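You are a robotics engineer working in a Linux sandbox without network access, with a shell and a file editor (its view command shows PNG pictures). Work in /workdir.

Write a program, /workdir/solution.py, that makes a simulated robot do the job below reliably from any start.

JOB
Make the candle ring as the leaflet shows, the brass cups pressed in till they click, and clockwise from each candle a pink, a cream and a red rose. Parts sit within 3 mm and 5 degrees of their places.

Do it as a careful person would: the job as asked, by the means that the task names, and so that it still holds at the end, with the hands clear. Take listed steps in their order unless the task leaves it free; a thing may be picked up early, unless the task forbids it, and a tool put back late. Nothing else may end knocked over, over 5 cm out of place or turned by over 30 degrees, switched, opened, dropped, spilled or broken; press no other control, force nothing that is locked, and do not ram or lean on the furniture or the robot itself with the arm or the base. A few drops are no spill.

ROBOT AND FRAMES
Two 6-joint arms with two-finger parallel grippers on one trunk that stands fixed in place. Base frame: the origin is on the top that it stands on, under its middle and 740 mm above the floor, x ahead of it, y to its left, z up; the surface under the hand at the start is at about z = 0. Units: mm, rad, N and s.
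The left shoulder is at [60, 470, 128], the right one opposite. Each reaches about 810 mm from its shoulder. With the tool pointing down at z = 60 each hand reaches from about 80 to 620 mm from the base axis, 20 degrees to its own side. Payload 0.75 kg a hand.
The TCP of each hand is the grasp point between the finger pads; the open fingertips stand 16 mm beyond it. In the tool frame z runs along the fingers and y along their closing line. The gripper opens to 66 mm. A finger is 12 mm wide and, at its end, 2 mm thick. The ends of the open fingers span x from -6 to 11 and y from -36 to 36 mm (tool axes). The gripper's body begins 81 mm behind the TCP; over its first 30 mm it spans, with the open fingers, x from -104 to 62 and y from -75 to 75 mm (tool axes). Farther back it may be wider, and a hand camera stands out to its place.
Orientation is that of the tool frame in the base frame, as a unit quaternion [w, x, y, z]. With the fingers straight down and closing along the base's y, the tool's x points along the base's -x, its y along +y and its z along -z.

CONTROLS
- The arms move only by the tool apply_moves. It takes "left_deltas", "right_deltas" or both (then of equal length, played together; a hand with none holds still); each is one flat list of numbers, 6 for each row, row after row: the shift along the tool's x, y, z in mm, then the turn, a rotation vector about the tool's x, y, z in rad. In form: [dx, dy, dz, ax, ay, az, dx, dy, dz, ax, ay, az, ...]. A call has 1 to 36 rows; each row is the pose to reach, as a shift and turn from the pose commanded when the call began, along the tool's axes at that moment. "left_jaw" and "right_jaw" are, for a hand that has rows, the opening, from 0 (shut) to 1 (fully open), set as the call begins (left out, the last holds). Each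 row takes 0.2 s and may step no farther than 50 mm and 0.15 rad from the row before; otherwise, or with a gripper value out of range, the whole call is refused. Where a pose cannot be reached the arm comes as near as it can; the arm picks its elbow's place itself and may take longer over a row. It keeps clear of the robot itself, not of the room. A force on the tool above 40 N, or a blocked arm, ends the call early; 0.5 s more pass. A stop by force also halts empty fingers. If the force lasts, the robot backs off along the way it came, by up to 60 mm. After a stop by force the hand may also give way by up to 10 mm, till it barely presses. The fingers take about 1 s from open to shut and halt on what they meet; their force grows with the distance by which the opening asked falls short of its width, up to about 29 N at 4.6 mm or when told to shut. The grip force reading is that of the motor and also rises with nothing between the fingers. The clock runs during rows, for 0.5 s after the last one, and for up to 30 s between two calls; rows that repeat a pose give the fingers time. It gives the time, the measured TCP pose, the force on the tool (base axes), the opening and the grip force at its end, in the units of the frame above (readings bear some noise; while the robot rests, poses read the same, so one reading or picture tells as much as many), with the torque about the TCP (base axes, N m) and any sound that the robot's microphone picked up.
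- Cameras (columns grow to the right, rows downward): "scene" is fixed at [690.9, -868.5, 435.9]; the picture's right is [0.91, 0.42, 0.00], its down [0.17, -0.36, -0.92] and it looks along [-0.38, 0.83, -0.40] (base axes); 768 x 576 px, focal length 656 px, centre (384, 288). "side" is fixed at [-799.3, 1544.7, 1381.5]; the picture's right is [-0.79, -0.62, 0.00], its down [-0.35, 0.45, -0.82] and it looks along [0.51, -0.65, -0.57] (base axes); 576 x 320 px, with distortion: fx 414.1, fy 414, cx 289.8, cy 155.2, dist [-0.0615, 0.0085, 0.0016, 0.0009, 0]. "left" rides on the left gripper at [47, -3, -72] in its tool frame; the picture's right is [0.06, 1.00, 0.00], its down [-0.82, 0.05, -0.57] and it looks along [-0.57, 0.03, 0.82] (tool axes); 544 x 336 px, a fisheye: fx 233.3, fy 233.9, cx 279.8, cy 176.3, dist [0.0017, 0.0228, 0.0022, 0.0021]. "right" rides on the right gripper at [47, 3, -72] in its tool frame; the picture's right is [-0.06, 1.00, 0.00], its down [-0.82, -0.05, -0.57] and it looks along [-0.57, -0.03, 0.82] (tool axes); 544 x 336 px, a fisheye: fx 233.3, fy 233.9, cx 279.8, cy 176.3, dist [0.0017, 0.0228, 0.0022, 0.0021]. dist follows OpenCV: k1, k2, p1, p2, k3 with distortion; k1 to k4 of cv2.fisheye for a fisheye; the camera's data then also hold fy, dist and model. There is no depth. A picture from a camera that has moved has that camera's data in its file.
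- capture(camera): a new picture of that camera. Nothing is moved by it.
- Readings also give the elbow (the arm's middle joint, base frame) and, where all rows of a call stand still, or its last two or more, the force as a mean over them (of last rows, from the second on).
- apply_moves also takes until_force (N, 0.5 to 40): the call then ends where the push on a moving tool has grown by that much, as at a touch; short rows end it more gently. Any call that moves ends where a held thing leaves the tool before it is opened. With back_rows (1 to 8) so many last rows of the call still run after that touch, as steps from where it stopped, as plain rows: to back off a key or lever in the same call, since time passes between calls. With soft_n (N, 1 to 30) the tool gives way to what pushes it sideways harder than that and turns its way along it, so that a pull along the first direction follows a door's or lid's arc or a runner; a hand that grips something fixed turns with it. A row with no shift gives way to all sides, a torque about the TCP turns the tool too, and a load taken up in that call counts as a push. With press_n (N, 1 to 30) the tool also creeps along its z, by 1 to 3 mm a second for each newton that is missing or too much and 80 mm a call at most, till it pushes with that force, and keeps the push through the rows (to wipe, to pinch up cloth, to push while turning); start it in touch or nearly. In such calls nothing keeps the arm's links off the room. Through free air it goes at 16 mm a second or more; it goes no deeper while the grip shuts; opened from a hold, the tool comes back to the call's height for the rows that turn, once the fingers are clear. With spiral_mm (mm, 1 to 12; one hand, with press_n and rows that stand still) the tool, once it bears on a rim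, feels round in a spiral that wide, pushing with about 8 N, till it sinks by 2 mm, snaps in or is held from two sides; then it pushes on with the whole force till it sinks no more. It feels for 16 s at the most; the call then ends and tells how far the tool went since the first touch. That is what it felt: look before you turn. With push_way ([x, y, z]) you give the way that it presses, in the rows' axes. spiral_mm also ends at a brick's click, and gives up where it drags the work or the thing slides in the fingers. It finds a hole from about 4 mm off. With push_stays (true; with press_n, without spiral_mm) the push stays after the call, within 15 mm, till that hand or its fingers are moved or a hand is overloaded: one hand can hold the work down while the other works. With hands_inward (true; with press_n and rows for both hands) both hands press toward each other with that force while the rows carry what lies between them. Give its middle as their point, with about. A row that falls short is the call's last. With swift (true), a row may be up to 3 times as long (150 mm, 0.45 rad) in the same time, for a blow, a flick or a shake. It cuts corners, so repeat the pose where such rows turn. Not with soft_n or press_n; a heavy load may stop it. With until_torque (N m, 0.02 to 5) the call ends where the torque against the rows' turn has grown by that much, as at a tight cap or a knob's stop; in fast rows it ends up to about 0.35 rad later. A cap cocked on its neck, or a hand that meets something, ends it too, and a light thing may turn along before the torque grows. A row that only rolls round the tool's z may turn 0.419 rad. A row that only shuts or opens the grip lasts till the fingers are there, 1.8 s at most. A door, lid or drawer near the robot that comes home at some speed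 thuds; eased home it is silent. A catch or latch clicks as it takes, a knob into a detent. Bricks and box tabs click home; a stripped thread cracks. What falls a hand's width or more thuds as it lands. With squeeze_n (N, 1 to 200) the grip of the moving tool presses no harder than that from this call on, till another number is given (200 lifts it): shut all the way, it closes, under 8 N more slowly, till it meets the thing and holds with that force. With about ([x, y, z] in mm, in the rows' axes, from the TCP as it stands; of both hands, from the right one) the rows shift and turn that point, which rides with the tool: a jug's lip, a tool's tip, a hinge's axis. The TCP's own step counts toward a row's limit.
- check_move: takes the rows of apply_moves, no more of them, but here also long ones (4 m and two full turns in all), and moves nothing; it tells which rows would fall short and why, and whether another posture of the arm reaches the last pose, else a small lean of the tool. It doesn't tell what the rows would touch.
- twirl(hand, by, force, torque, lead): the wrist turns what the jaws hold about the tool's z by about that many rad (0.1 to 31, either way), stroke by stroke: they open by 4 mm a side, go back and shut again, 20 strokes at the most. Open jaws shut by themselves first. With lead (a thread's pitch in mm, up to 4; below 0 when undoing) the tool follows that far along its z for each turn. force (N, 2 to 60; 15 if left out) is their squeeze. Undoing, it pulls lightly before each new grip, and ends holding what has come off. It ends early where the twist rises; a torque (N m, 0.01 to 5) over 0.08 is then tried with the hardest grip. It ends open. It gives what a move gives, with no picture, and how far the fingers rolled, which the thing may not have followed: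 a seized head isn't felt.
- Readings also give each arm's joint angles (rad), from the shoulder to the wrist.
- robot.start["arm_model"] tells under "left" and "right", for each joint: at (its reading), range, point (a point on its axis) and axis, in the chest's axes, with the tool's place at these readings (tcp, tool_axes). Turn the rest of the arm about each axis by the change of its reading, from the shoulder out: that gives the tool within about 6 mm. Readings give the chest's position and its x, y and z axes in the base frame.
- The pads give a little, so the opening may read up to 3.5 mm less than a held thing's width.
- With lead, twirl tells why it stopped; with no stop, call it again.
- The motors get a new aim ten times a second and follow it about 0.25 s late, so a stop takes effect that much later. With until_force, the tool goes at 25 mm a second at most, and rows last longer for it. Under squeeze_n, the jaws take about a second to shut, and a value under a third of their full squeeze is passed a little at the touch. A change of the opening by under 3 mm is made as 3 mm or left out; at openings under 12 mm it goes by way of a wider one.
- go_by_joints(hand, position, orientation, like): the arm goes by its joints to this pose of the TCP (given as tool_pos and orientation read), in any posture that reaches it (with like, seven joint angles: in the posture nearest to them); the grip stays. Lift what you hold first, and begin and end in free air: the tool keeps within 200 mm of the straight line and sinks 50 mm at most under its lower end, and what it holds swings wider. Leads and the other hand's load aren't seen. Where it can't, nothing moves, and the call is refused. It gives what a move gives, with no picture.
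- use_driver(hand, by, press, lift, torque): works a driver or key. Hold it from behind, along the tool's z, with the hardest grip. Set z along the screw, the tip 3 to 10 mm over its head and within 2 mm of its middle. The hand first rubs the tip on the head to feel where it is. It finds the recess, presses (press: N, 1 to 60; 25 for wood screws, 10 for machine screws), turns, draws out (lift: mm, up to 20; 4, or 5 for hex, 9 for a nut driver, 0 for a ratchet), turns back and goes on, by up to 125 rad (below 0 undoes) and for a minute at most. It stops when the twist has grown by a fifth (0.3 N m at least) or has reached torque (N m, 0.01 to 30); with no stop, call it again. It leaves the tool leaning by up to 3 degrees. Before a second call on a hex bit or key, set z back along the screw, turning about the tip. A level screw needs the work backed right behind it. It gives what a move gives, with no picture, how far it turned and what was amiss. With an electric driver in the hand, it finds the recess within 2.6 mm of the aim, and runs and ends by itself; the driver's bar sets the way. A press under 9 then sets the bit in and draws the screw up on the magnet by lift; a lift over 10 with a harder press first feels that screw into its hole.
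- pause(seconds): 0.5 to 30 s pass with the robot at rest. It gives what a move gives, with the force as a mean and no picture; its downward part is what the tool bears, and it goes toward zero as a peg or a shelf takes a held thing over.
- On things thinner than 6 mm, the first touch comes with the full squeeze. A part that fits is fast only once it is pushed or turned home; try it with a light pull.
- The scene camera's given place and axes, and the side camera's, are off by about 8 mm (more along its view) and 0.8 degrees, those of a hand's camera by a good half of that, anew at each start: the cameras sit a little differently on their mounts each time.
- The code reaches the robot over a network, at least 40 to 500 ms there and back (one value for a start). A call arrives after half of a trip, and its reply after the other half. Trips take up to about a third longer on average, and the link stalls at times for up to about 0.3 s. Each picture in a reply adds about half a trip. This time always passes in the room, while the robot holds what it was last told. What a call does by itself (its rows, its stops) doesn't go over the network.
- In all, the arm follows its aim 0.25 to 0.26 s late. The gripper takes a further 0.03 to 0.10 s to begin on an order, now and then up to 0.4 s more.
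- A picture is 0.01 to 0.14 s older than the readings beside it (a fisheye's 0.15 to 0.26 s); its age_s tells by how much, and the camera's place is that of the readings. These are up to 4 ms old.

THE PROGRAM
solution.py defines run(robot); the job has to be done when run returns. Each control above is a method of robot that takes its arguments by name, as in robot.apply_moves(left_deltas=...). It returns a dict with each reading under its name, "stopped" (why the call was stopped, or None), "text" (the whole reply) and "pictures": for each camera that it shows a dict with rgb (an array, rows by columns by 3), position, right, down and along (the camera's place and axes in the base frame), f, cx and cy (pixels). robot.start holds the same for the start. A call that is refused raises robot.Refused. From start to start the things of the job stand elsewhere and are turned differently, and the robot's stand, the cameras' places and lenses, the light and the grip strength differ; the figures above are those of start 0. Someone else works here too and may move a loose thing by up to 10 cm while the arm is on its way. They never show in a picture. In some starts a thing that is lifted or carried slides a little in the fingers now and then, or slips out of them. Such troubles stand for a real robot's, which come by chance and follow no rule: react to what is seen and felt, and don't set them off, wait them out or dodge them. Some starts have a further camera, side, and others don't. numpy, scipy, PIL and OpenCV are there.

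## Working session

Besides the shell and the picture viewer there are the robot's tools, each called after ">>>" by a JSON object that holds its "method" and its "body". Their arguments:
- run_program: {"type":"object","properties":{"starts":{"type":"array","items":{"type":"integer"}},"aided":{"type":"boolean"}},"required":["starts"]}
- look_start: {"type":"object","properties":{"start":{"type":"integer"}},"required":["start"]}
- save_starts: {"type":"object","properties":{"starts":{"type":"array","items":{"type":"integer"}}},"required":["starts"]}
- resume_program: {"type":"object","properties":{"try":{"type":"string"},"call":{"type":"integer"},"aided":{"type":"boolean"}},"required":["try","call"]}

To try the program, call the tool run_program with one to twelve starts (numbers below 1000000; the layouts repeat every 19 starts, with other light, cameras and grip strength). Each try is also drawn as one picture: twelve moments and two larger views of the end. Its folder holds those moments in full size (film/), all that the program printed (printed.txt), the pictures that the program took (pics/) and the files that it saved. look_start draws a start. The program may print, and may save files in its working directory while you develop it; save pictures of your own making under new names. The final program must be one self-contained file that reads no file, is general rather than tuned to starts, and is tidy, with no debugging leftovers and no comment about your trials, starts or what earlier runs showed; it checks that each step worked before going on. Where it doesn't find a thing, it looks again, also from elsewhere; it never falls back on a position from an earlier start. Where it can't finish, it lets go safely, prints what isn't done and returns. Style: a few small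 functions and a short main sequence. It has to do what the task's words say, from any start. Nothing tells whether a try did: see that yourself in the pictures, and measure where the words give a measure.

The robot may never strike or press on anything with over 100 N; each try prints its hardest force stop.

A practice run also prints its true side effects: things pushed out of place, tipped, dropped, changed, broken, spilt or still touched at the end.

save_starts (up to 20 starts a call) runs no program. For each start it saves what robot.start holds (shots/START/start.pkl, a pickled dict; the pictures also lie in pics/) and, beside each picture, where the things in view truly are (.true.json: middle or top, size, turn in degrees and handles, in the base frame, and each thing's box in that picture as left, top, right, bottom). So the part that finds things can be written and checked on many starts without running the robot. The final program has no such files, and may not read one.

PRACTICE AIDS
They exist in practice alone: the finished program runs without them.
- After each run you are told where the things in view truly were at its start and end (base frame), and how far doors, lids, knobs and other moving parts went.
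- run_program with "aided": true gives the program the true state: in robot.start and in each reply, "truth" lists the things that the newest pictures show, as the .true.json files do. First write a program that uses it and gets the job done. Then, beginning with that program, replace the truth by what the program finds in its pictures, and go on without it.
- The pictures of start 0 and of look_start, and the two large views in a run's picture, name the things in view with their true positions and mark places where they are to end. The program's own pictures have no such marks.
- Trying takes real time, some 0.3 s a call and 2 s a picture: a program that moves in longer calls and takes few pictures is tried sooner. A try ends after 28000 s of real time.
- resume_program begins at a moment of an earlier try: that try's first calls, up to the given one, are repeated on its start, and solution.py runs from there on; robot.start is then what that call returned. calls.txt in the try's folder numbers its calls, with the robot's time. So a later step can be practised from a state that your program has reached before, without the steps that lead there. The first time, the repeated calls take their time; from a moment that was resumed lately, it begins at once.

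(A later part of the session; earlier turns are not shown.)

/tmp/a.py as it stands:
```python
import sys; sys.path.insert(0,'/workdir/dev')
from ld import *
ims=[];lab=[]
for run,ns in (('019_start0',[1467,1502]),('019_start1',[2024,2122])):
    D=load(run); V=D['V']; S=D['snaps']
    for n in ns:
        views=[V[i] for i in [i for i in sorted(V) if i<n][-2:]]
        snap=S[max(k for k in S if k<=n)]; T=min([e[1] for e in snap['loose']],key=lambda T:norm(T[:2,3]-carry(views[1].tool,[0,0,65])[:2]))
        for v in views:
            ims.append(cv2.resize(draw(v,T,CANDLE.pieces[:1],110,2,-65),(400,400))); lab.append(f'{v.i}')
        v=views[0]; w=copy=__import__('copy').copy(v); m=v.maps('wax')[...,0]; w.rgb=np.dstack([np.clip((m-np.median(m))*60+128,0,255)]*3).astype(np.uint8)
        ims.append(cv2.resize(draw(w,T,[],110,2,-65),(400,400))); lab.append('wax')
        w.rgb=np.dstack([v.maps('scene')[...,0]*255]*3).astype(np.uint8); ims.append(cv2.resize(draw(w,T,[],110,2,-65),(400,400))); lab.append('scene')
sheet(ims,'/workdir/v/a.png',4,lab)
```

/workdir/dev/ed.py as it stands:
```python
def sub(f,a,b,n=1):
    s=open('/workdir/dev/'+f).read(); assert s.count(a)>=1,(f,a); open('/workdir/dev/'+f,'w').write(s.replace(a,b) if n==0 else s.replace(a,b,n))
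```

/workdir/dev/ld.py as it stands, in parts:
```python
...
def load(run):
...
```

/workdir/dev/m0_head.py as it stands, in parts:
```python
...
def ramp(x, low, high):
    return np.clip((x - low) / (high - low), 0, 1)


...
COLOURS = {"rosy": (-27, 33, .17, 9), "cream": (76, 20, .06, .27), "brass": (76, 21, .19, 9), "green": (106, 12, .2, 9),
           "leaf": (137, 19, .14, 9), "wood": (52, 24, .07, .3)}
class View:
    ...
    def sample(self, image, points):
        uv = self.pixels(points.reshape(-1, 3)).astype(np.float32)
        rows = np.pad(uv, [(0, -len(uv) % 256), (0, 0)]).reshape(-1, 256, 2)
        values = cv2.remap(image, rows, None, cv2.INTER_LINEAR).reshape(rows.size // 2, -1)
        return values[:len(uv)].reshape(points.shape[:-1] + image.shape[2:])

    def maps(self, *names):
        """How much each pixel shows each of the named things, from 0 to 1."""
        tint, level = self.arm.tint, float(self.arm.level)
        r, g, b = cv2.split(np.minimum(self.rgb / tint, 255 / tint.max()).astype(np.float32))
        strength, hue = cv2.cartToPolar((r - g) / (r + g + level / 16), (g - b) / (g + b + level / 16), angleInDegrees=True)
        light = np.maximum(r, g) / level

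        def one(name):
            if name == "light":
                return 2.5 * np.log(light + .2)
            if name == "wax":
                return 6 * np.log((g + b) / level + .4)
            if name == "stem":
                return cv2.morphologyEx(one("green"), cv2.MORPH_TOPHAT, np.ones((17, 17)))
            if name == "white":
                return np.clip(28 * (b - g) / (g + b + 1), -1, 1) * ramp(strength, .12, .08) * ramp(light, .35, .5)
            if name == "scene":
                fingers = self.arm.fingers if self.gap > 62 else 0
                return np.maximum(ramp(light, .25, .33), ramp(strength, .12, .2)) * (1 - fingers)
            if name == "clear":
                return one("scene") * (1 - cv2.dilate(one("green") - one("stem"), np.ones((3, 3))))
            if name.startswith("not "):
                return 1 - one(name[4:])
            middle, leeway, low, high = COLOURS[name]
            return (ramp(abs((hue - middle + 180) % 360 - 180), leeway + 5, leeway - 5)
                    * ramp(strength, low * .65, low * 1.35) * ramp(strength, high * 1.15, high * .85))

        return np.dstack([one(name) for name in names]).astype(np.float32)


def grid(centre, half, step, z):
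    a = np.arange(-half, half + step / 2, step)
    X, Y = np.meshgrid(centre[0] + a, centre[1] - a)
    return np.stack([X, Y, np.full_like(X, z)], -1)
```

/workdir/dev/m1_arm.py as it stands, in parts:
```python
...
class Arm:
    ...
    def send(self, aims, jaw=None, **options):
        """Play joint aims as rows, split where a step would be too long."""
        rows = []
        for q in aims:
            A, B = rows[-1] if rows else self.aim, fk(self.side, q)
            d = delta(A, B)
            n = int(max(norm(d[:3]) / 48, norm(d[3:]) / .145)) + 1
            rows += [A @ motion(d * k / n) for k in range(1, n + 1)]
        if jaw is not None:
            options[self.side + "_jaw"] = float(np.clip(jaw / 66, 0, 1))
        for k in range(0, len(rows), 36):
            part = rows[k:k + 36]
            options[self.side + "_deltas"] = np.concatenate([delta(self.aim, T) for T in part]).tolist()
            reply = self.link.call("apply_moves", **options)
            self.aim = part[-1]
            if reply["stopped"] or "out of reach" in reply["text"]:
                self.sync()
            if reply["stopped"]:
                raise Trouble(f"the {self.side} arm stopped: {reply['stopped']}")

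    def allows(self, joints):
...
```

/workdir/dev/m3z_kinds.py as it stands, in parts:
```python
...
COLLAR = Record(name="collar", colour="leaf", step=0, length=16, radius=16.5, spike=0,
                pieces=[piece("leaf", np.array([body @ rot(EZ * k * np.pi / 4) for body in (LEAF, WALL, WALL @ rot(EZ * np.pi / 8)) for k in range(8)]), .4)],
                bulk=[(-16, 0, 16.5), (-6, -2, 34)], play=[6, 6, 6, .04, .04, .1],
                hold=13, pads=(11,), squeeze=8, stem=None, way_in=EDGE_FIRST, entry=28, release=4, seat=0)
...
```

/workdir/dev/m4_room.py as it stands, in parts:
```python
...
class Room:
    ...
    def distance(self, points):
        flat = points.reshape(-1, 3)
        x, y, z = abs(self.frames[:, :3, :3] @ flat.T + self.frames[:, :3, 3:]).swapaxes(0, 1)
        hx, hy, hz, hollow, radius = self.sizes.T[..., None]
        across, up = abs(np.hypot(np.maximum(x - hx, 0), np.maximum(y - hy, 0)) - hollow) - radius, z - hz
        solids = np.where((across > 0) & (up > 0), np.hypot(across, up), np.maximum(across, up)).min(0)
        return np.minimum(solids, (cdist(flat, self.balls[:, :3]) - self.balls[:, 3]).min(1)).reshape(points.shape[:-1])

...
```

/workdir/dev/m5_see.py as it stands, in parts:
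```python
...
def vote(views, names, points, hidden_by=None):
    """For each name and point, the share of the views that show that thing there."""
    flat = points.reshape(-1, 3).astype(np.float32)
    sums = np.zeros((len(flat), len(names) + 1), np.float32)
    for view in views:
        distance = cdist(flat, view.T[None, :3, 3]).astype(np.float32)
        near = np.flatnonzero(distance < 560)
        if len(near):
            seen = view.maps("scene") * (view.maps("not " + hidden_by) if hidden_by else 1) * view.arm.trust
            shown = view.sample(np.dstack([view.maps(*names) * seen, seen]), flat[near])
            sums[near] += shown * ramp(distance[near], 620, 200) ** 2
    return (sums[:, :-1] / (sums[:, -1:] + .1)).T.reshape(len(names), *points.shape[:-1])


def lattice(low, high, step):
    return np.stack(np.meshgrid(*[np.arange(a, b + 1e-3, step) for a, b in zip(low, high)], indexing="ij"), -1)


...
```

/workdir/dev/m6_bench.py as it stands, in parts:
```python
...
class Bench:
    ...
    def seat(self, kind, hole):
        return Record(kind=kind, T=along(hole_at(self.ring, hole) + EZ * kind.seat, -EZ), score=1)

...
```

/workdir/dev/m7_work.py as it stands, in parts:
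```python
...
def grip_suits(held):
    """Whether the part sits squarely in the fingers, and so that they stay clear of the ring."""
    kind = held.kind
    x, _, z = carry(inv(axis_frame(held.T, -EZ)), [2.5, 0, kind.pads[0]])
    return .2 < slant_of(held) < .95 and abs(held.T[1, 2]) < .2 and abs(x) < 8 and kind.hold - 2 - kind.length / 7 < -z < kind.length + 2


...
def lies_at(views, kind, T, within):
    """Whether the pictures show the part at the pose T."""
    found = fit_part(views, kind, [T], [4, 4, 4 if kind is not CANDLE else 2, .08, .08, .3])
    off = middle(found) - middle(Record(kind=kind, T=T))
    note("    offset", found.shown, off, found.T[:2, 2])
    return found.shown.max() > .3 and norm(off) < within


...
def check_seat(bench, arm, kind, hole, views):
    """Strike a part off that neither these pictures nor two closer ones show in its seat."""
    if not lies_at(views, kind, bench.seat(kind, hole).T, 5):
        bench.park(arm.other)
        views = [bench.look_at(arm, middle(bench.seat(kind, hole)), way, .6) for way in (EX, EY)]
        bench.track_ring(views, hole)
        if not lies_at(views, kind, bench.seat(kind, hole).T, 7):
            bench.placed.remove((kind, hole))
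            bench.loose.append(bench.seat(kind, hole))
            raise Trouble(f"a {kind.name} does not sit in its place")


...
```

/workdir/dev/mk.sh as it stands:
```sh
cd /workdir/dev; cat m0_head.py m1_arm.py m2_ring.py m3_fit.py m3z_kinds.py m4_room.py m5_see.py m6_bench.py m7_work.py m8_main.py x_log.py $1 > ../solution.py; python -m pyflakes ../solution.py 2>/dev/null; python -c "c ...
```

>>> {"method": "run_program", "body": {"starts": [2,3,4,5,6,7]}}

```text
start 2: the simulator could not run this start; take another

start 3: the simulator could not run this start; take another

start 4: the simulator could not run this start; take another

start 5: the simulator could not run this start; take another

start 6: the program ran to its end; ended at 2627 s after 1375 calls; force stops 0; side effects: none; picture: runs/020_start6/film.png
truly, at the start (base frame, mm): moss ring middle [372.0, 2.0, 18.0], turned -85.0 degrees; leaf collar middle [215.0, -428.0, 8.0], turned 91.0 degrees; candle middle [380.0, -191.0, 61.0], turned -77.0 degrees; leaf collar middle [214.0, -243.0, 8.0], turned 97.0 degrees; candle middle [395.0, -257.0, 61.0], turned -77.0 degrees; leaf collar middle [521.0, -295.0, 8.0], turned -90.0 degrees; candle middle [411.0, -323.0, 61.0], turned -77.0 degrees; rose head middle [80.0, 67.0, 22.0], turned 91.0 degrees; rose head middle [129.0, 272.0, 22.0], turned -127.0 degrees; rose head middle [492.0, 217.0, 22.0], turned 15.0 degrees; rose head middle [260.0, 190.0, 47.0], turned 123.0 degrees; rose head middle [478.0, 421.0, 22.0], turned -177.0 degrees; rose head middle [380.0, 441.0, 22.0], turned 85.0 degrees; rose head middle [484.0, 310.0, 22.0], turned -100.0 degrees; rose head middle [185.0, -58.0, 22.0], turned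 9.0 degrees; rose head middle [181.0, 148.0, 22.0], turned 164.0 degrees
truly, at the end (base frame, mm): moss ring middle [373.0, 2.0, 18.0], turned -85.0 degrees; leaf collar middle [318.0, 80.0, 44.0], turned 145.0 degrees; candle middle [467.0, 11.0, 96.0], turned 3.0 degrees; leaf collar middle [467.0, 11.0, 44.0], turned 48.0 degrees; candle middle [333.0, -84.0, 96.0], turned 63.0 degrees; leaf collar middle [333.0, -83.0, 44.0], turned 168.0 degrees; candle middle [318.0, 80.0, 96.0], turned -69.0 degrees; rose head middle [288.0, 41.0, 52.0], turned 58.0 degrees; rose head middle [277.0, -4.0, 52.0], turned -16.0 degrees; rose head middle [365.0, 99.0, 52.0], turned 93.0 degrees; rose head middle [380.0, -92.0, 52.0], turned 83.0 degrees; rose head middle [412.0, 87.0, 52.0], turned 73.0 degrees; rose head middle [295.0, -54.0, 52.0], turned 16.0 degrees; rose head middle [452.0, 59.0, 52.0], turned 31.0 degrees; rose head middle [429.0, -77.0, 52.0], turned 89.0 degrees; rose head middle [458.0, -38.0, 52.0], turned 151.0 degrees
s [0.7 1.  0.8 0.2]
1302     measure [0.98 0.66] change [-0.05 -0.23 -0.72 -0.01  0.   -0.03] held [45.85 -0.11 64.82] 0.60
1304     lag [ 0.6  -0.76  0.05]
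1305     lag [ 0.59 -0.73 -1.29]
1309     offset [0.78 0.9 ] [ 0.44 -0.31 -1.17] [-0.   -0.01]
1315    ring 1 408 [-0.08 -0.14  0.13] miss [0.  0.5 0.2]
1315     offset [0.87 0.76] [ 0.31 -0.84  1.24] [0.   0.01]
1315 == candle 8 t=2504 cpu=141 wall=2730 [373.82   1.81   0.09]
1315   ease [-3.  -1.5  0.  -2. ] [-inf -1.5  0.  -2. ]
1322   pick right [ 411.78 -323.16   61.06] room 9.0 gap 38 shown [0.68 0.7 ] change [-0.37  0.56  0.07  0.   -0.    0.  ]
1325     at [ 0.46  0.23 -0.22  0.    0.   -0.  ] room 9.0 gap 38
1327     gap 19.5
1332    ring 1 8 [-0.53  0.02  0.4 ] miss [0.]
1337    ring 1 8 [-0.16  0.18  0.03] miss [0.]
1337     measure [0.7  0.83] change [ 0.21 -0.52 -0.63  0.   -0.01  0.02] held [43.91  0.19 66.05] 0.60
1343     lag [-0.16  0.54  0.04]
1344     lag [ 0.91  0.66 -1.88]
1348     offset [0.66 0.85] [ 0.37  0.09 -2.49] [-0.01 -0.03]
1354    ring 1 088 [ 0.03 -0.29 -0.44] miss [0.3 0.3 0.2]
1354     offset [0.75 0.86] [ 0.24 -0.46  1.29] [ 0.   -0.01]
1361    ring 2 04048 [-0.11  0.12  0.43] miss [0.6 0.6 0.6 0.7 1.2]
1368    ring 2 048048 [ 0.64  0.1  -0.55] miss [0.8 0.4 2.5 1.  0.7 1.3]
1368 red rose 3
1368     offset [0.93 0.85 0.85 0.88] [-2.41  0.81 -0.71] [ 0.03 -0.01]
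1368 red rose 7
1368     offset [0.61 0.8  0.62 0.6 ] [ 0.71 -1.17 -1.76] [-0.03  0.05]
1368 red rose 11
1368     offset [0.97 0.95 0.92 0.9 ] [ 2.53  3.69 -3.31] [-0.07 -0.04]
1374    ring 2 008 [-0.39 -0.06  0.57] miss [0.8 1.1 1.1]
1374     offset [0.96 0.73] [ 0.57  2.67 -0.13] [-0.   -0.02]
1374 cream rose 2
1374     offset [0.92 0.77 0.82 0.66] [ 1.12 -2.81 -2.66] [-0.08  0.1 ]
1374 cream rose 6
1374     offset [0.96 0.79 0.81 0.45] [-0.51  3.49 -1.63] [-0.04 -0.06]
1374 cream rose 10
1374     offset [0.86 0.78 0.8  0.4 ] [-0.8  -4.14 -2.49] [0.   0.04]
1374 pink rose 1
1374     offset [0.86 0.94 0.96 0.68] [-1.22 -1.17 -2.05] [0.04 0.01]
1374 pink rose 5
1374     offset [0.88 0.68 0.9  0.87] [-0.48 -0.9  -1.44] [-0.   -0.01]
1374 pink rose 9
1374     offset [0.94 0.87 0.85 0.2 ] [-0.04  2.05 -1.75] [-0.   -0.05]
1374 candle 0
1374     offset [0.62 0.61 0.78 0.67] [ 0.56 -0.03  1.25] [-0.01  0.  ]
1374 candle 4
1374     offset [0.88 0.9  0.84 0.65] [ 0.33 -0.19  1.  ] [-0.  0.]
1374 candle 8
1374     offset [0.73 0.83 1.01 0.89] [-0.07 -0.17  1.17] [-0.   -0.01]
1375 end t=2627 18 [373.29   1.87   0.09]

start 7: the program ran to its end; ended at 2458 s after 1185 calls; force stops 0; side effects: none; picture: runs/020_start7/film.png
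truly, at the start (base frame, mm): moss ring middle [355.0, -5.0, 18.0], turned -90.0 degrees; leaf collar middle [527.0, -308.0, 8.0], turned 114.0 degrees; candle middle [429.0, -207.0, 61.0], turned -90.0 degrees; leaf collar middle [248.0, -196.0, 8.0], turned -23.0 degrees; candle middle [429.0, -275.0, 61.0], turned -90.0 degrees; leaf collar middle [244.0, -481.0, 8.0], turned 23.0 degrees; candle middle [429.0, -343.0, 61.0], turned -90.0 degrees; rose head middle [448.0, 365.0, 15.0], turned 175.0 degrees; rose head middle [262.0, 340.0, 47.0], turned -19.0 degrees; rose head middle [501.0, 276.0, 22.0], turned -92.0 degrees; rose head middle [260.0, 190.0, 47.0], turned 123.0 degrees; rose head middle [355.0, 458.0, 22.0], turned 23.0 degrees; rose head middle [159.0, 303.0, 22.0], turned -47.0 degrees; rose head middle [498.0, 190.0, 22.0], turned 160.0 degrees; rose head middle [110.0, 169.0, 22.0], turned 3.0 degrees; rose head middle [218.0, 450.0, 22.0], turned -74.0 degrees
truly, at the end (base frame, mm): moss ring middle [355.0, -4.0, 18.0], turned -90.0 degrees; leaf collar middle [308.0, 78.0, 44.0], turned 84.0 degrees; candle middle [450.0, -3.0, 96.0], turned -72.0 degrees; leaf collar middle [450.0, -4.0, 44.0], turned 8.0 degrees; candle middle [307.0, -85.0, 96.0], turned 1.0 degrees; leaf collar middle [307.0, -86.0, 44.0], turned -51.0 degrees; candle middle [308.0, 78.0, 96.0], turned -118.0 degrees; rose head middle [274.0, 44.0, 52.0], turned 90.0 degrees; rose head middle [259.0, -2.0, 52.0], turned -97.0 degrees; rose head middle [439.0, -52.0, 52.0], turned 2.0 degrees; rose head middle [353.0, -100.0, 52.0], turned -95.0 degrees; rose head middle [401.0, 77.0, 52.0], turned 58.0 degrees; rose head middle [274.0, -53.0, 52.0], turned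 13.0 degrees; rose head middle [437.0, 41.0, 52.0], turned 37.0 degrees; rose head middle [401.0, -84.0, 52.0], turned 111.0 degrees; rose head middle [354.0, 93.0, 52.0], turned 74.0 degrees
 0.76] change [-0.08 -0.66  0.17  0.    0.    0.01] held [45.3  -0.02 66.65] 0.60
1116    settle [-0.22  0.47  0.37  0.26  0.28  0.28]
1118     lag [-0.9  -1.12 -0.05]
1119     lag [-0.25 -0.7   0.5 ]
1123     offset [0.82 0.82] [-0.22  0.12  0.06] [0.02 0.01]
1129    ring 1 040 [-0.87 -0.52  0.68] miss [1.7 0.5 1.2]
1129     offset [0.9  0.59] [0.21 1.22 1.34] [ 0.03 -0.01]
1129 == candle 8 t=2327 cpu=133 wall=2521 [354.02  -8.52  -0.01]
1129   ease [-3.  -1.5  0.  -2. ] [-inf -1.5  0.  -2. ]
1136   pick right [ 425.79 -348.04   61.06] room 9.0 gap 38 shown [0.68 0.8 ] change [-0.04  0.16  0.01  0.   -0.   -0.  ]
1139     at [-0.   -0.05 -0.02  0.    0.   -0.  ] room 9.0 gap 38
1141     gap 19.5
1146    ring 1 8 [ 0.14  0.69 -0.43] miss [0.]
1151    ring 1 8 [-0.12  0.11  0.05] miss [0.]
1151     measure [0.8  0.89] change [ 0.35  1.18 -0.36  0.01 -0.   -0.  ] held [45.65  0.26 65.3 ] 0.60
1153     lag [ 0.34 -0.46 -2.44]
1154     lag [ 0.29 -0.62 -0.26]
1158     offset [0.63 0.82] [-0.13  0.09 -1.61] [-0.02 -0.02]
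1164    ring 1 88 [ 0.29 -0.55  0.01] miss [0.3 0.4]
1164     offset [0.79 0.81] [-0.05 -0.17  1.47] [-0.  0.]
1171    ring 2 048048 [0.23 0.1  0.45] miss [0.3 0.4 2.2 0.7 0.4 0.5]
1178    ring 2 048048 [ 0.19 -0.38  0.07] miss [0.7 0.9 0.8 0.2 1.3 0.6]
1178 red rose 3
1178     offset [0.55 0.97 0.83 0.89] [-2.38 -1.96 -2.52] [-0.01 -0.04]
1178 red rose 7
1178     offset [0.94 0.5  0.9  0.81] [1.51 0.96 0.26] [-0.04 -0.05]
1178 red rose 11
1178     offset [0.99 0.84 0.83 0.75] [-0.53 -2.49 -1.92] [-0.01  0.  ]
1178 cream rose 2
1178     offset [0.84 0.56 0.85 0.64] [-2.14  2.86 -1.79] [ 0.01 -0.03]
1178 cream rose 6
1178     offset [0.91 0.87 0.82 0.93] [-0.61  3.52 -1.95] [ 0.04 -0.07]
1178 cream rose 10
1178     offset [0.95 0.84 0.82 0.77] [-3.18 -2.57 -3.7 ] [0.03 0.02]
1184    ring 2 0808 [-0.07  0.68 -0.31] miss [0.5 0.5 0.2 0.9]
1184     offset [0.88 0.93] [-3.78 -3.52 -3.09] [0.03 0.03]
1184 pink rose 1
1184     offset [0.95 0.93 0.93 0.82] [ 2.31 -0.36 -2.39] [-0.01 -0.01]
1184 pink rose 5
1184     offset [0.82 0.93 0.89 0.76] [ 2.16 -1.81 -1.91] [-0.03  0.03]
1184 pink rose 9
1184     offset [0.85 0.83 0.85 0.73] [-3.34  2.18 -1.83] [-0.05  0.03]
1184 candle 0
1184     offset [0.84 0.64 0.78 0.69] [0.09 0.43 2.16] [ 0.01 -0.  ]
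1184 candle 4
1184     offset [0.9  0.78 0.85 0.62] [-0.09  0.01  1.41] [ 0. -0.]
1184 candle 8
1184     offset [0.73 0.96 0.85 0.78] [-0.7  -1.13  0.46] [-0.01 -0.  ]
1185 end t=2458 18 [354.67  -7.87  -0.01]
```

```bash
cd /workdir; ls runs | tail -8; for s in 2 3 4 5; do ls runs/020_start$s 2>/dev/null | head; tail -3 runs/020_start$s/printed.txt 2>/dev/null | cut -c1-200; done; grep -c . /tmp/mon.txt; awk 'NR<=60' /tmp/mon.txt | cut -c1-130; grep Mem /tmp/mon.txt | awk '{printf "%s ", $3}'; dmesg 2>/dev/null | tail -5
```

```text
019_start0
019_start1
020_start2
020_start3
020_start4
020_start5
020_start6
020_start7
pics
printed.txt
solution.py
126 loose pink rose [382. 410.  23.] 1.49; collar [ 304. -443.    8.] 1.49; pink rose [201. 344.  24.] 1.48; red rose [487. 405.  25.] 1.46; pink rose [474. 312.  23.] 1.43; collar [ 206. -204.    8.]
126 == cup 0 t=208 cpu=19 wall=165 [390.73  -0.65   0.01]
126   ease [-inf -1.5  0.  -2. ] [-inf -1.5  0.  -2. ]
pics
printed.txt
solution.py
126 plate white 0.61058384
126 plate wood 0.5411223
126 plate white 0.47898123
pics
printed.txt
solution.py
126 plate white 0.99634445
126 plate wood 0.4697724
126 plate white 0.4837536
pics
printed.txt
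solution.py
126    ring 2 9a8b70615239a8b7 False miss [0.2 0.9 0.  0.4 0.2 0.2 0.1 0.7 0.3 0.3 0.1 0.1 0.3 0.1 0.1 0.1]
126 plate white 1.0786424
400
11:28:41
Mem:            3984         362        2945          13         908        3622
%CPU   RSS ELAPSED COMMAND
 0.2 13540   30384 /process_api --firecracker-init --addr 0.0.0.0:2024 --max-ws-buffer-size 32768 --block-local-connecti
 0.0  5012   30380 bash /dev/fd/3
 0.0  4188       0 sh -c while true; do date +%T; free -m | sed -n 2p; ps -eo pcpu,rss,etimes,args --sort=-rss | head -8
 0.0  3964       0 ps -eo pcpu,rss,etimes,args --sort=-rss
 0.0  3352       0 cut -c1-120
 0.0  3300       0 head -8
11:30:41
Mem:            3984         910        2668          13         636        3074
%CPU   RSS ELAPSED COMMAND
11:41:28
Mem:            3984        3900          84          13          53          84
%CPU   RSS ELAPSED COMMAND
 0.3 17396   31154 /process_api --firecracker-init --addr 0.0.0.0:2024 --max-ws-buffer-size 32768 --block-local-connecti
11:43:30
Mem:            3984        2325        1700          13         166        1659
%CPU   RSS ELAPSED COMMAND
 0.3 17504   31274 /process_api --firecracker-init --addr 0.0.0.0:2024 --max-ws-buffer-size 32768 --block-local-connecti
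 0.0  4708       0 sh -c cd /workdir/runs/020_start6 && tar xf .link/in.tar && mv .link/a .link/answer195 && for i in $(
11:45:31
Mem:            3984        2318        1710          13         159        1665
%CPU   RSS ELAPSED COMMAND
 0.3 17148   31394 /process_api --firecracker-init --addr 0.0.0.0:2024 --max-ws-buffer-size 32768 --block-local-connecti
 0.0  3988       0 ps -eo pcpu,rss,etimes,args --sort=-rss
11:47:31
Mem:            3984        2306        1730          13         143        1678
%CPU   RSS ELAPSED COMMAND
 0.3 17772   31514 /process_api --firecracker-init --addr 0.0.0.0:2024 --max-ws-buffer-size 32768 --block-local-connecti
 0.0  3992       0 ps -eo pcpu,rss,etimes,args --sort=-rss
362 910 3900 2325 2318 2306 2306 2311 2306 2300 2308 2307 2307 2305 2307 2307 2308 2307 1351 1343 342 312 280 274 271 264 266 266 265 264 264 264 264 264 264 264 264 266 266 266 
```

View /workdir/runs/020_start6/film.png

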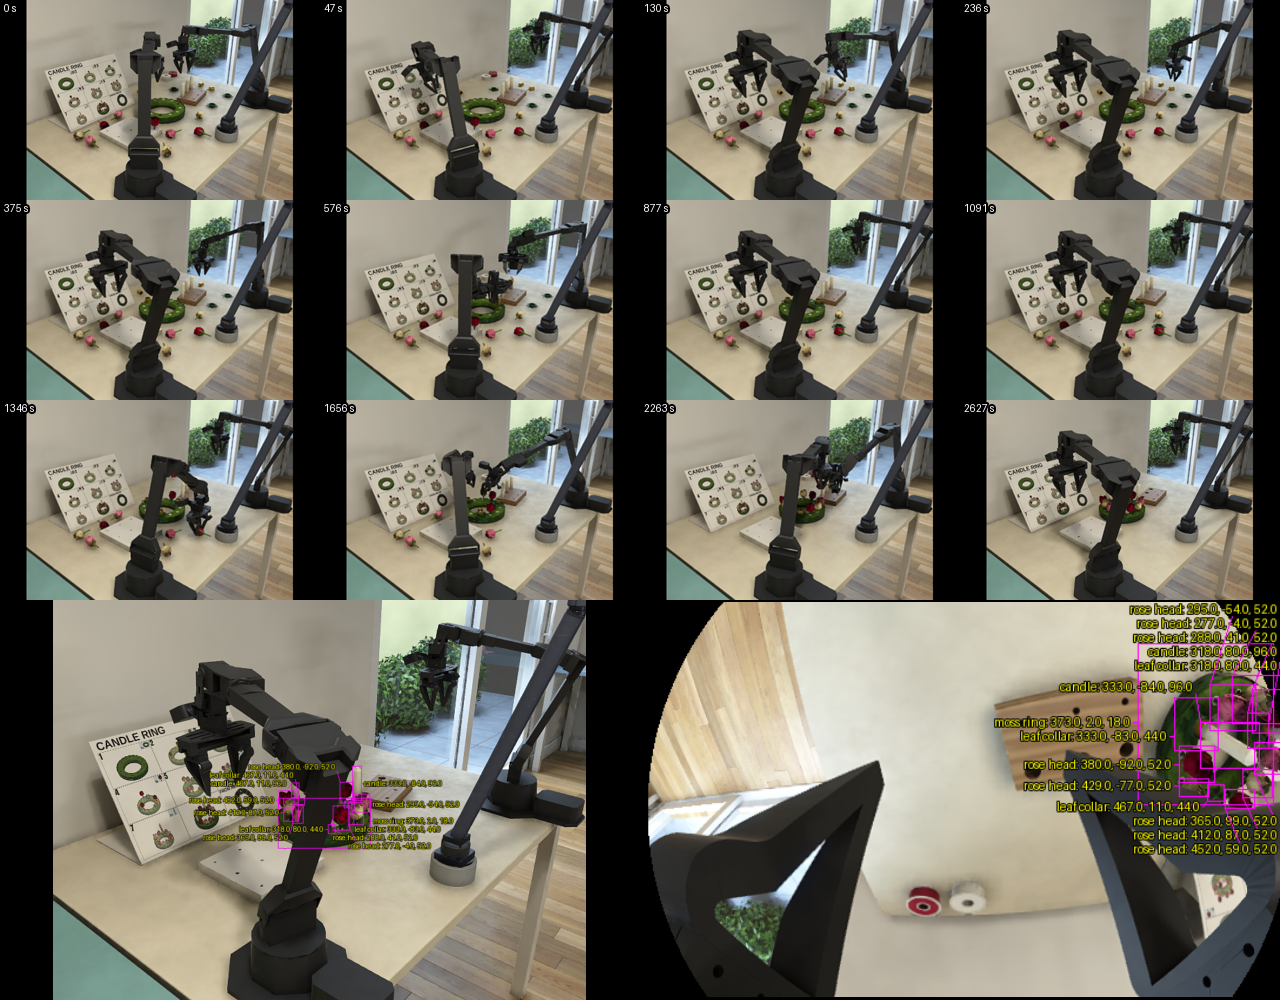

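```bash
cd /workdir/dev; python - <<'E'
s=open('m0_head.py').read()
a=s.index("    def maps(self"); b=s.index("def grid(")
s=s[:a]+'''    def maps(self, *names):
        """How much each pixel shows each of the named things, from 0 to 1."""
        tint, level = self.arm.tint, float(self.arm.level)
        r, g, b = cv2.split(np.minimum(self.rgb / tint, 255 / tint.max()).astype(np.float32) / level)
        strength, hue = cv2.cartToPolar((r - g) / (r + g + 1 / 16), (g - b) / (g + b + 1 / 16), angleInDegrees=True)
        return np.dstack([self.map(name, g, b, np.maximum(r, g), hue, strength) for name in names]).astype(np.float32)

    def map(self, name, *planes):
        g, b, light, hue, strength = planes
        if name == "light":
            return 2.5 * np.log(light + .2)
        if name == "wax":
            return 6 * np.log(g + b + .4)
        if name == "stem":
            return cv2.morphologyEx(self.map("green", *planes), cv2.MORPH_TOPHAT, np.ones((17, 17)))
        if name == "white":
            return np.clip(28 * (b - g) / (g + b + .005), -1, 1) * ramp(strength, .12, .08) * ramp(light, .35, .5)
        if name == "scene":
            return np.maximum(ramp(light, .25, .33), ramp(strength, .12, .2)) * (1 - self.arm.fingers * (self.gap > 62))
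        if name == "clear":
            return self.map("scene", *planes) * (1 - cv2.dilate(self.map("green", *planes) - self.map("stem", *planes), np.ones((3, 3))))
        if name.startswith("not "):
            return 1 - self.map(name[4:], *planes)
        middle, leeway, low, high = COLOURS[name]
        return (ramp(abs((hue - middle + 180) % 360 - 180), leeway + 5, leeway - 5)
                * ramp(strength, low * .65, low * 1.35) * ramp(strength, high * 1.15, high * .85))


'''+s[b:]
open('m0_head.py','w').write(s)
E
python /tmp/a.py | grep -v "^plate w"; cat > pr.py <<'E'
# compact view of a run's print-out: pr.py RUN [from to]
import sys,re
run=sys.argv[1]; lo,hi=(map(int,sys.argv[2:4]) if len(sys.argv)>3 else (0,1e9)); out=''
for l in open(f'/workdir/runs/{run}/printed.txt'):
    w=l.split()
    if not w: continue
    if not w[0].isdigit():
        if lo<=n<=hi: out+='\n  !! '+l.strip()[:150]
        continue
    n=int(w[0])
    if not lo<=n<=hi: continue
    v=[[float(x) for x in g.split()] for g in re.findall(r'\[([-\d.\sinfe+]*)\]',l)]
    mag=lambda a:sum(x*x for x in a[:3])**.5
    k=w[1]
    if k=='==': out+=f'\n{n} '+l.split('==')[1].split('t=')[0].strip()+':'
    elif k=='pick': out+=f' pick {w[2][0]}({v[0][0]:.0f},{v[0][1]:.0f},{v[0][2]:.0f}) r{float(l.split("room")[1].split()[0]):.0f} s{min(v[1]):.1f}'
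    elif k=='gap': out+=f' g{float(w[2]):.0f}'
    elif k=='measure': out+=f' M{min(v[0]):.1f}/{mag(v[1]):.0f}'
    elif k=='joint': out+=f'J{min(v[0]):.1f}/{mag(v[1]):.0f}'
    elif k=='hand_over': out+=f' H{w[2][0]}{float(w[3]):.0f}'
    elif k=='lag': out+=f' L{v[0][2]:.0f}'
    elif k=='press': out+=f' P{w[2]}'
    elif k=='offset': out+=f' O{mag(v[1]):.0f}'+('?' if max(v[0])<.45 else '')
    elif k=='put': out+=f' DOWN({v[0][0]:.0f},{v[0][1]:.0f})'
    elif k=='travel': out+=f' T{float(w[-1]):.0f}'
    elif k=='settle': out+=' ~' if mag(v[0])>1.5 else ''
    elif k=='loose': out+=f'\n{n} survey: {l.count(";")} loose'
    elif k=='end': out+='\n'+l.strip()
    elif k=='STOP': out+=' STOP('+l.split(':')[1].strip()[:60]+')'
    elif k=='SOUND': out+=' ♪' if 'snap' in l else ' '+l.split("'")[1][:30]
    elif k=='ring' and v and len(v[0])==3 and mag(v[0])>4: out+=f' RING{mag(v[0]):.0f}'
    elif k=='check': out+=' C'
print(out)
E
python pr.py 020_start6; python pr.py 020_start7
```

```text
start 117
loaded 163
balance peak 19 rss 164 max 164 0.1s
find ring peak 32 rss 169 max 188 2.6s
adjust peak 2 rss 169 max 188 2.1s
plate peak 16 rss 171 max 188 0.7s
plate peak 16 rss 171 max 188 1.2s
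leaflet peak 16 rss 171 max 188 0.9s
vote peak 123 rss 252 max 290 3.6s
spiked peak 81 rss 256 max 290 1.4s
collars peak 54 rss 256 max 290 2.2s
candles peak 54 rss 256 max 290 1.1s

126 survey: 18 loose
126 cup 0: pick r(339,-451,14) r9 s0.8 g26 M0.7/2 Hl7 Hr26 M0.6/1 M0.6/0J0.6/0 L2 L6 P8 P13 ♪ P18 P23
194 cup 4: pick r(428,-467,13) r8 s0.8 g26 M0.7/1 T6 Hl7 Hr26 M0.6/1 M0.6/0J0.5/0 L2 L3 P8 P13 ♪ P18 P23
264 cup 8: pick r(640,-106,12) r9 s0.6 g26 M0.3/3 Hl6 Hr26 M0.6/1 M0.6/1J0.6/0 L2 L6 P8 P13 P18 ♪ P23 P28
333 collar 0: C pick r(215,-244,9) r9 s0.7 g33 M0.6/1 L-1 L-2 O1? O0
376 collar 4: pick r(522,-296,8) r9 s0.5 g33 M0.3/1 L0 L-0 O1? O1?
413 collar 8: pick r(216,-429,9) r9 s0.7 g33 M0.6/7 STOP(the held thing left the tool; the commanded pose is now the ) heard: thud
  !! Trouble: the right arm stopped: stopped in row 28 (right hand): the held thing left the tool; the commanded pose is now the measured one DOWN(115,-26)
577 survey: 13 loose
577 collar 8: C C pick l(140,9,8) r9 s0.7 g34 M0.4/1 L11 M0.6/1 L11 M0.6/1 L-2 L-1 O2? O1
654 red rose 3: pick r(259,189,66) r9 s0.8 g36 M0.6/2 M0.6/3J0.6/2 L-1 L-1 O2 O3
702 red rose 7: pick l(102,66,22) r9 s0.8 g35 M0.6/3 Hr4 Hl42 M0.5/2 M0.7/2J0.6/0 L-3 L-2 O4 O4
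775 red rose 11: pick l(464,313,22) r9 s0.7 g36 M0.5/1 Hr4 Hl42 M0.5/1 M0.6/2J0.6/1 L-2 L-2 O2 O4
839 cream rose 2: pick r(194,-75,24) r9 s0.8 g36 M0.5/1 M0.7/1J0.6/1 L-1 L-1 O1 O3
892 cream rose 6: pick l(115,282,19) r9 s0.8 g36 M0.6/1 Hr4 Hl42 M0.6/1 M0.7/3J0.6/4 L-2 L-1 O3 O1
962 cream rose 10: pick l(477,439,21) r9 s0.6 g36 M0.5/2 Hr4 Hl42 M0.6/2 M0.7/2J0.6/1 L-2 L0 O1 O4
1029 pink rose 1: pick r(187,166,24) r9 s0.7 g37 M0.6/1 T2 Hl4 Hr42 M0.7/3 M0.8/2J0.7/0 L-2 L-3 O2 O2
1100 pink rose 5: pick l(401,438,22) r9 s0.8 g36 M0.8/2 Hr4 Hl42 M0.6/2 M0.5/3J0.5/1 L-2 L2 O2 O4
1164 pink rose 9: pick l(497,196,23) r9 s0.8 g35 M0.7/2 Hr4 Hl42 M0.7/1 M0.8/2J0.7/1 L-2 L0 O2 O4
1234 candle 0: pick r(381,-192,61) r9 s0.7 g20 M0.8/1 L-2 L-2 O1 O2
1280 candle 4: pick r(396,-258,61) r9 s0.6 g20 M0.7/1 L0 L-1 O1 O2
1315 candle 8: pick r(412,-323,61) r9 s0.7 g20 M0.7/1 L0 L-2 O3 O1 O3 O2 O6 O3 O4 O4 O5 O3 O2 O3 O1 O1 O1
1375 end t=2627 18 [373.29   1.87   0.09]

126 survey: 18 loose
126 cup 0: pick r(333,-473,13) r8 s0.8 g26 M0.5/0 Hl7 Hr26 M0.5/1 M0.6/1J0.5/0 L2 L7 P8 ♪ P13 P18
190 cup 4: pick r(186,-316,13) r8 s0.7 g26 M0.5/1 T7 Hl7 Hr26 M0.5/1 T2 M0.6/0J0.5/0 L2 L5 P8 P13 ♪ P18 P23
258 cup 8: pick r(479,-174,13) r2 s0.8 g26 M0.4/1 Hl7 Hr26 M0.5/1 M0.4/1J0.4/0 L2 L7 P8 P13 P18 ♪ P23 P28
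327 collar 0: pick r(246,-200,8) r9 s0.7 g34 M0.6/1 L0 L0 O2 O1
369 collar 4: C C pick r(240,-485,8) r9 s0.6 g34 M0.4/3 L0 L1 O2? O0?
412 collar 8: pick r(524,-314,8) r9 s0.7 g34 M0.7/1 L-3 L-0 O1 O3? O1
458 red rose 3: pick l(260,186,66) r9 s0.9 g37 M0.5/4 M0.8/1J0.6/0 L-1 L-1 O2 O4
501 red rose 7: pick l(453,376,21) r9 s0.8 g36 M0.7/2 M0.6/1J0.6/0 L-0 L-1 O2 O3
548 red rose 11: pick l(505,202,22) r9 s0.7 g36 M0.6/4 Hr4 Hl42 M0.5/3 M0.6/2J0.5/2 L-1 L-0 O2 O3
613 cream rose 2: pick r(112,148,19) r9 s0.6 g37 M0.4/3 Hl4 Hr42 M0.7/3 M0.7/0J0.7/0 L0 L0 O2 O4
686 cream rose 6: pick l(264,338,65) r9 s0.8 g35 M0.5/6 M0.5/0J0.5/0 L-2 L-1 O2 O5
735 cream rose 10: pick l(366,436,20) r9 s0.6 g37 M0.5/2 Hr4 Hl42 M0.5/1 M0.6/2J0.6/3 L-1 L-2 O1 O5
803 pink rose 1: C C C pick l(483,271,22) r9 s0.7 g36 M0.7/2 Hr4 Hl42 M0.7/3 M0.5/2J0.6/2 L3 L-2 O3 O3
880 pink rose 5: C C C pick l(145,286,21) r9 s0.8 g36 M0.7/2 Hr4 Hl42 M0.7/3 M0.6/2J0.5/1 L-2 L-1 O2 O4
956 pink rose 9: C C C C C C pick l(201,441,22) r9 s0.6 g36 M0.5/6 left hand out of reach, approa T2 Hr4 T-2 Hl41 M0.7/2 M0.7/1J0.7/1 L-0 L-0 O1 O5
1034 candle 0: pick r(427,-212,61) r9 s0.5 g19 M0.5/2 ~ L-1 L-0 O1 O2
1086 candle 4: pick r(427,-280,61) r9 s0.7 g19 M0.8/1 L-0 L0 O0 O2
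1129 candle 8: pick r(426,-348,61) r9 s0.7 g20 M0.8/1 L-2 L-0 O2 O1 O4 O2 O3 O4 O4 O6 O6 O3 O3 O4 O2 O1 O1
1185 end t=2458 18 [354.67  -7.87  -0.01]
```

```bash
cd /workdir; ls start0/pics shots/0/pics; python - <<'E'
import json,glob,pickle
d=json.load(open(glob.glob('shots/0/pics/*left.true.json')[0])); print(d.keys()); print([t for t in d['things'] if 'rose' in t['name']][:2]); print({k:v for k,v in d.items() if k!='things'})
for r in ('012_start0','013_start0'):
    D=pickle.load(open(f'runs/{r}/log.pkl','rb')); T=[e['reply']['truth'] for e in D['log'] if 'truth' in e['reply']]
    print(r,len(T)); 
    if T: print([t for t in T[-1] if abs(t['centre'][2]-52)<8 or abs(t['centre'][2]-96)<8])
E
```

```text
shots/0/pics:
000_left.json
000_left.png
000_left.true.json
000_right.json
000_right.png
000_right.true.json
000_scene.json
000_scene.png
000_scene.true.json
000_side.json
000_side.png
000_side.true.json

start0/pics:
000_left.json
000_left.png
000_right.json
000_right.png
000_scene.json
000_scene.png
000_side.json
000_side.png
dict_keys(['time_s', 'things'])
[{'name': 'rose head', 'centre': [151.0, 22.0, 22.0], 'size': [43.0, 43.0, 84.0], 'yaw': -173.0, 'tilt': 90, 'foot_top_z': [0.0, 43.0], 'box': [135, -50, 198, -9]}, {'name': 'rose head', 'centre': [382.0, 452.0, 21.0], 'size': [43.0, 43.0, 84.0], 'yaw': 74.0, 'tilt': 90, 'foot_top_z': [-6.0, 47.0], 'box': [384, 112, 419, 156]}]
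{'time_s': 0.0}
012_start0 0
013_start0 0
```

View /workdir/start0/pics/000_right.png

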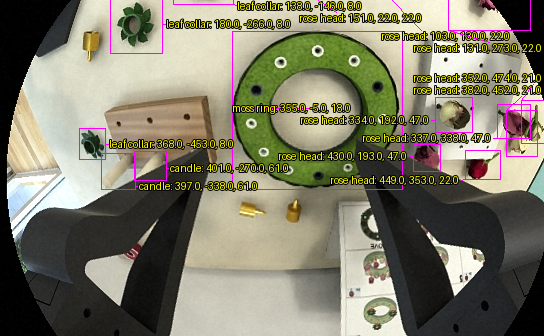

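```bash
cd /workdir/dev; for r in 6 7; do awk '/==/{k=$3} /offset/{sub(/.*offset/,""); sub(/\].*/,"]"); if(k=="collar") printf "%s", $0}' ../runs/020_start$r/printed.txt; echo; done; sed -n '/^577 ==/,/^654 ==/p' ../runs/020_start6/printed.txt | grep -v "ring \|check" | cut -c1-170
```

```text
 [0.37 0.38] [0.48 0.41] [0.35 0.32] [0.44 0.38] [0.38 0.39] [0.61 0.44]
 [0.41 0.49] [0.55 0.43] [0.34 0.42] [0.44 0.41] [0.44 0.46] [0.17 0.23] [0.54 0.51]
577 == collar 8 t=1091 cpu=109 wall=1462 [372.96   2.     0.09]
577   ease [-3.  -1.5  0.  -2. ] [-7.  -5.5 -4.  -6. ]
593   pick left [139.88   9.14   7.72] room 8.9 gap 51 shown [0.72 0.65] change [ 0.05  0.32  0.26  0.01  0.01 -0.  ]
598     at [ 0.85  0.3  -0.17 -0.01 -0.   -0.  ] room 9.0 gap 51
600     gap 33.9
611     measure [0.56 0.42] change [ 0.06  0.42 -0.39  0.02  0.07 -0.03] held [ 9.57  0.41 21.4 ] 0.60
614     lag [ 1.63 -2.32 10.59]
623     measure [0.55 0.6 ] change [ 1.36  0.23 -0.1  -0.01  0.11 -0.  ] held [10.57  0.7  20.49] 0.67
627     lag [ 0.49 -3.75 11.24]
636     measure [0.6  0.81] change [ 0.8  -0.98 -0.12 -0.01  0.05  0.06] held [11.08 -0.25 19.82] 0.78
642    settle [0.33 0.02 0.01 0.52 0.12 0.21]
643     lag [-0.22  0.51 -1.5 ]
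644     lag [ 0.38  0.14 -1.38]
648     offset [0.38 0.39] [ 0.53 -0.63 -1.68] [-0.01  0.02]
654     offset [0.61 0.44] [ 0.73 -1.   -0.21] [-0.01 -0.  ]
654 == red rose 3 t=1228 cpu=112 wall=1596 [373.69   2.07   0.09]
```

```bash
cd /workdir/dev; python - <<'E'
from ed import sub
sub('m1_arm.py','''            if reply["stopped"]:
                raise''','''            if reply["stopped"]:
                self.held = None if "left the tool" in reply["stopped"] else self.held
                raise''')
sub('m7_work.py',"kind.hold - 2 - kind.length / 7 < -z < kind.length + 2","-z > kind.hold - 2 - kind.length / 7")
sub('m7_work.py',"found.shown.max() > .3 and","found.shown.max() > (.22 if kind is COLLAR else .38) and")
sub('m7_work.py',"bench.seat(kind, hole).T, 5):","bench.seat(kind, hole).T, 6):")
sub('m5_see.py','''def lattice(low, high, step):
    return np.stack(np.meshgrid(*[np.arange(a, b + 1e-3, step) for''','''def lattice(low, high, step):
    return np.stack(np.meshgrid(*[np.arange(a, b + 1e-3, step, np.float32) for''')
sub('m5_see.py','''    flat = points.reshape(-1, 3).astype(np.float32)
''','''    flat = points.reshape(-1, 3)
''')
sub('m5_see.py','''        distance = cdist(flat, view.T[None, :3, 3]).astype(np.float32)
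        near = np.flatnonzero(distance < 560)
        if len(near):
            seen = view.maps("scene") * (view.maps("not " + hidden_by) if hidden_by else 1) * view.arm.trust
            shown = view.sample(np.dstack([view.maps(*names) * seen, seen]), flat[near])
            sums[near] += shown * ramp(distance[near], 620, 200) ** 2
''','''        distance = cdist(flat, view.T[None, :3, 3])
        seen = view.maps("scene") * (view.maps("not " + hidden_by) if hidden_by else 1) * view.arm.trust
        image, near = np.dstack([view.maps(*names) * seen, seen]), np.flatnonzero(distance < 560)
        for first in range(0, len(near), 50000):
            some = near[first:first + 50000]
            sums[some] += view.sample(image, flat[some]) * ramp(distance[some], 620, 200) ** 2
''')
E
python /tmp/a.py | grep -v "^plate w"; OMP_NUM_THREADS=1 python evalsee.py 3 18 | grep -v ^plate | sed 's/rack.*leaflet ([^)]*)//'; sh mk.sh; rm -rf ../runs/020_start[2345]
```

```text
start 117
loaded 163
balance peak 19 rss 165 max 164 0.1s
find ring peak 32 rss 169 max 188 3.2s
adjust peak 2 rss 169 max 188 2.5s
plate peak 15 rss 171 max 188 0.9s
plate peak 15 rss 171 max 188 1.5s
leaflet peak 15 rss 171 max 188 1.0s
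vote peak 72 rss 237 max 237 4.1s
spiked peak 70 rss 239 max 238 1.5s
collars peak 44 rss 239 max 238 2.6s
candles peak 44 rss 239 max 238 1.4s
3  | cup  1.36 1.32 1.29 | coll  1.42 1.40 1.34 | cand  0.99 0.90 0.89 | red   1.45 1.43 1.35 | crea  1.26 1.14 0.99 0.90(48mm) | pink  1.51 1.44 1.17 0.65(728mm)
18  | cup  1.25 1.09 0.75 | coll  1.56 1.38 1.26 | cand  1.19 0.87 0.74 | red   1.42 1.29 1.29 | crea  1.17 1.10 1.02 | pink  1.51 1.41 1.29
```

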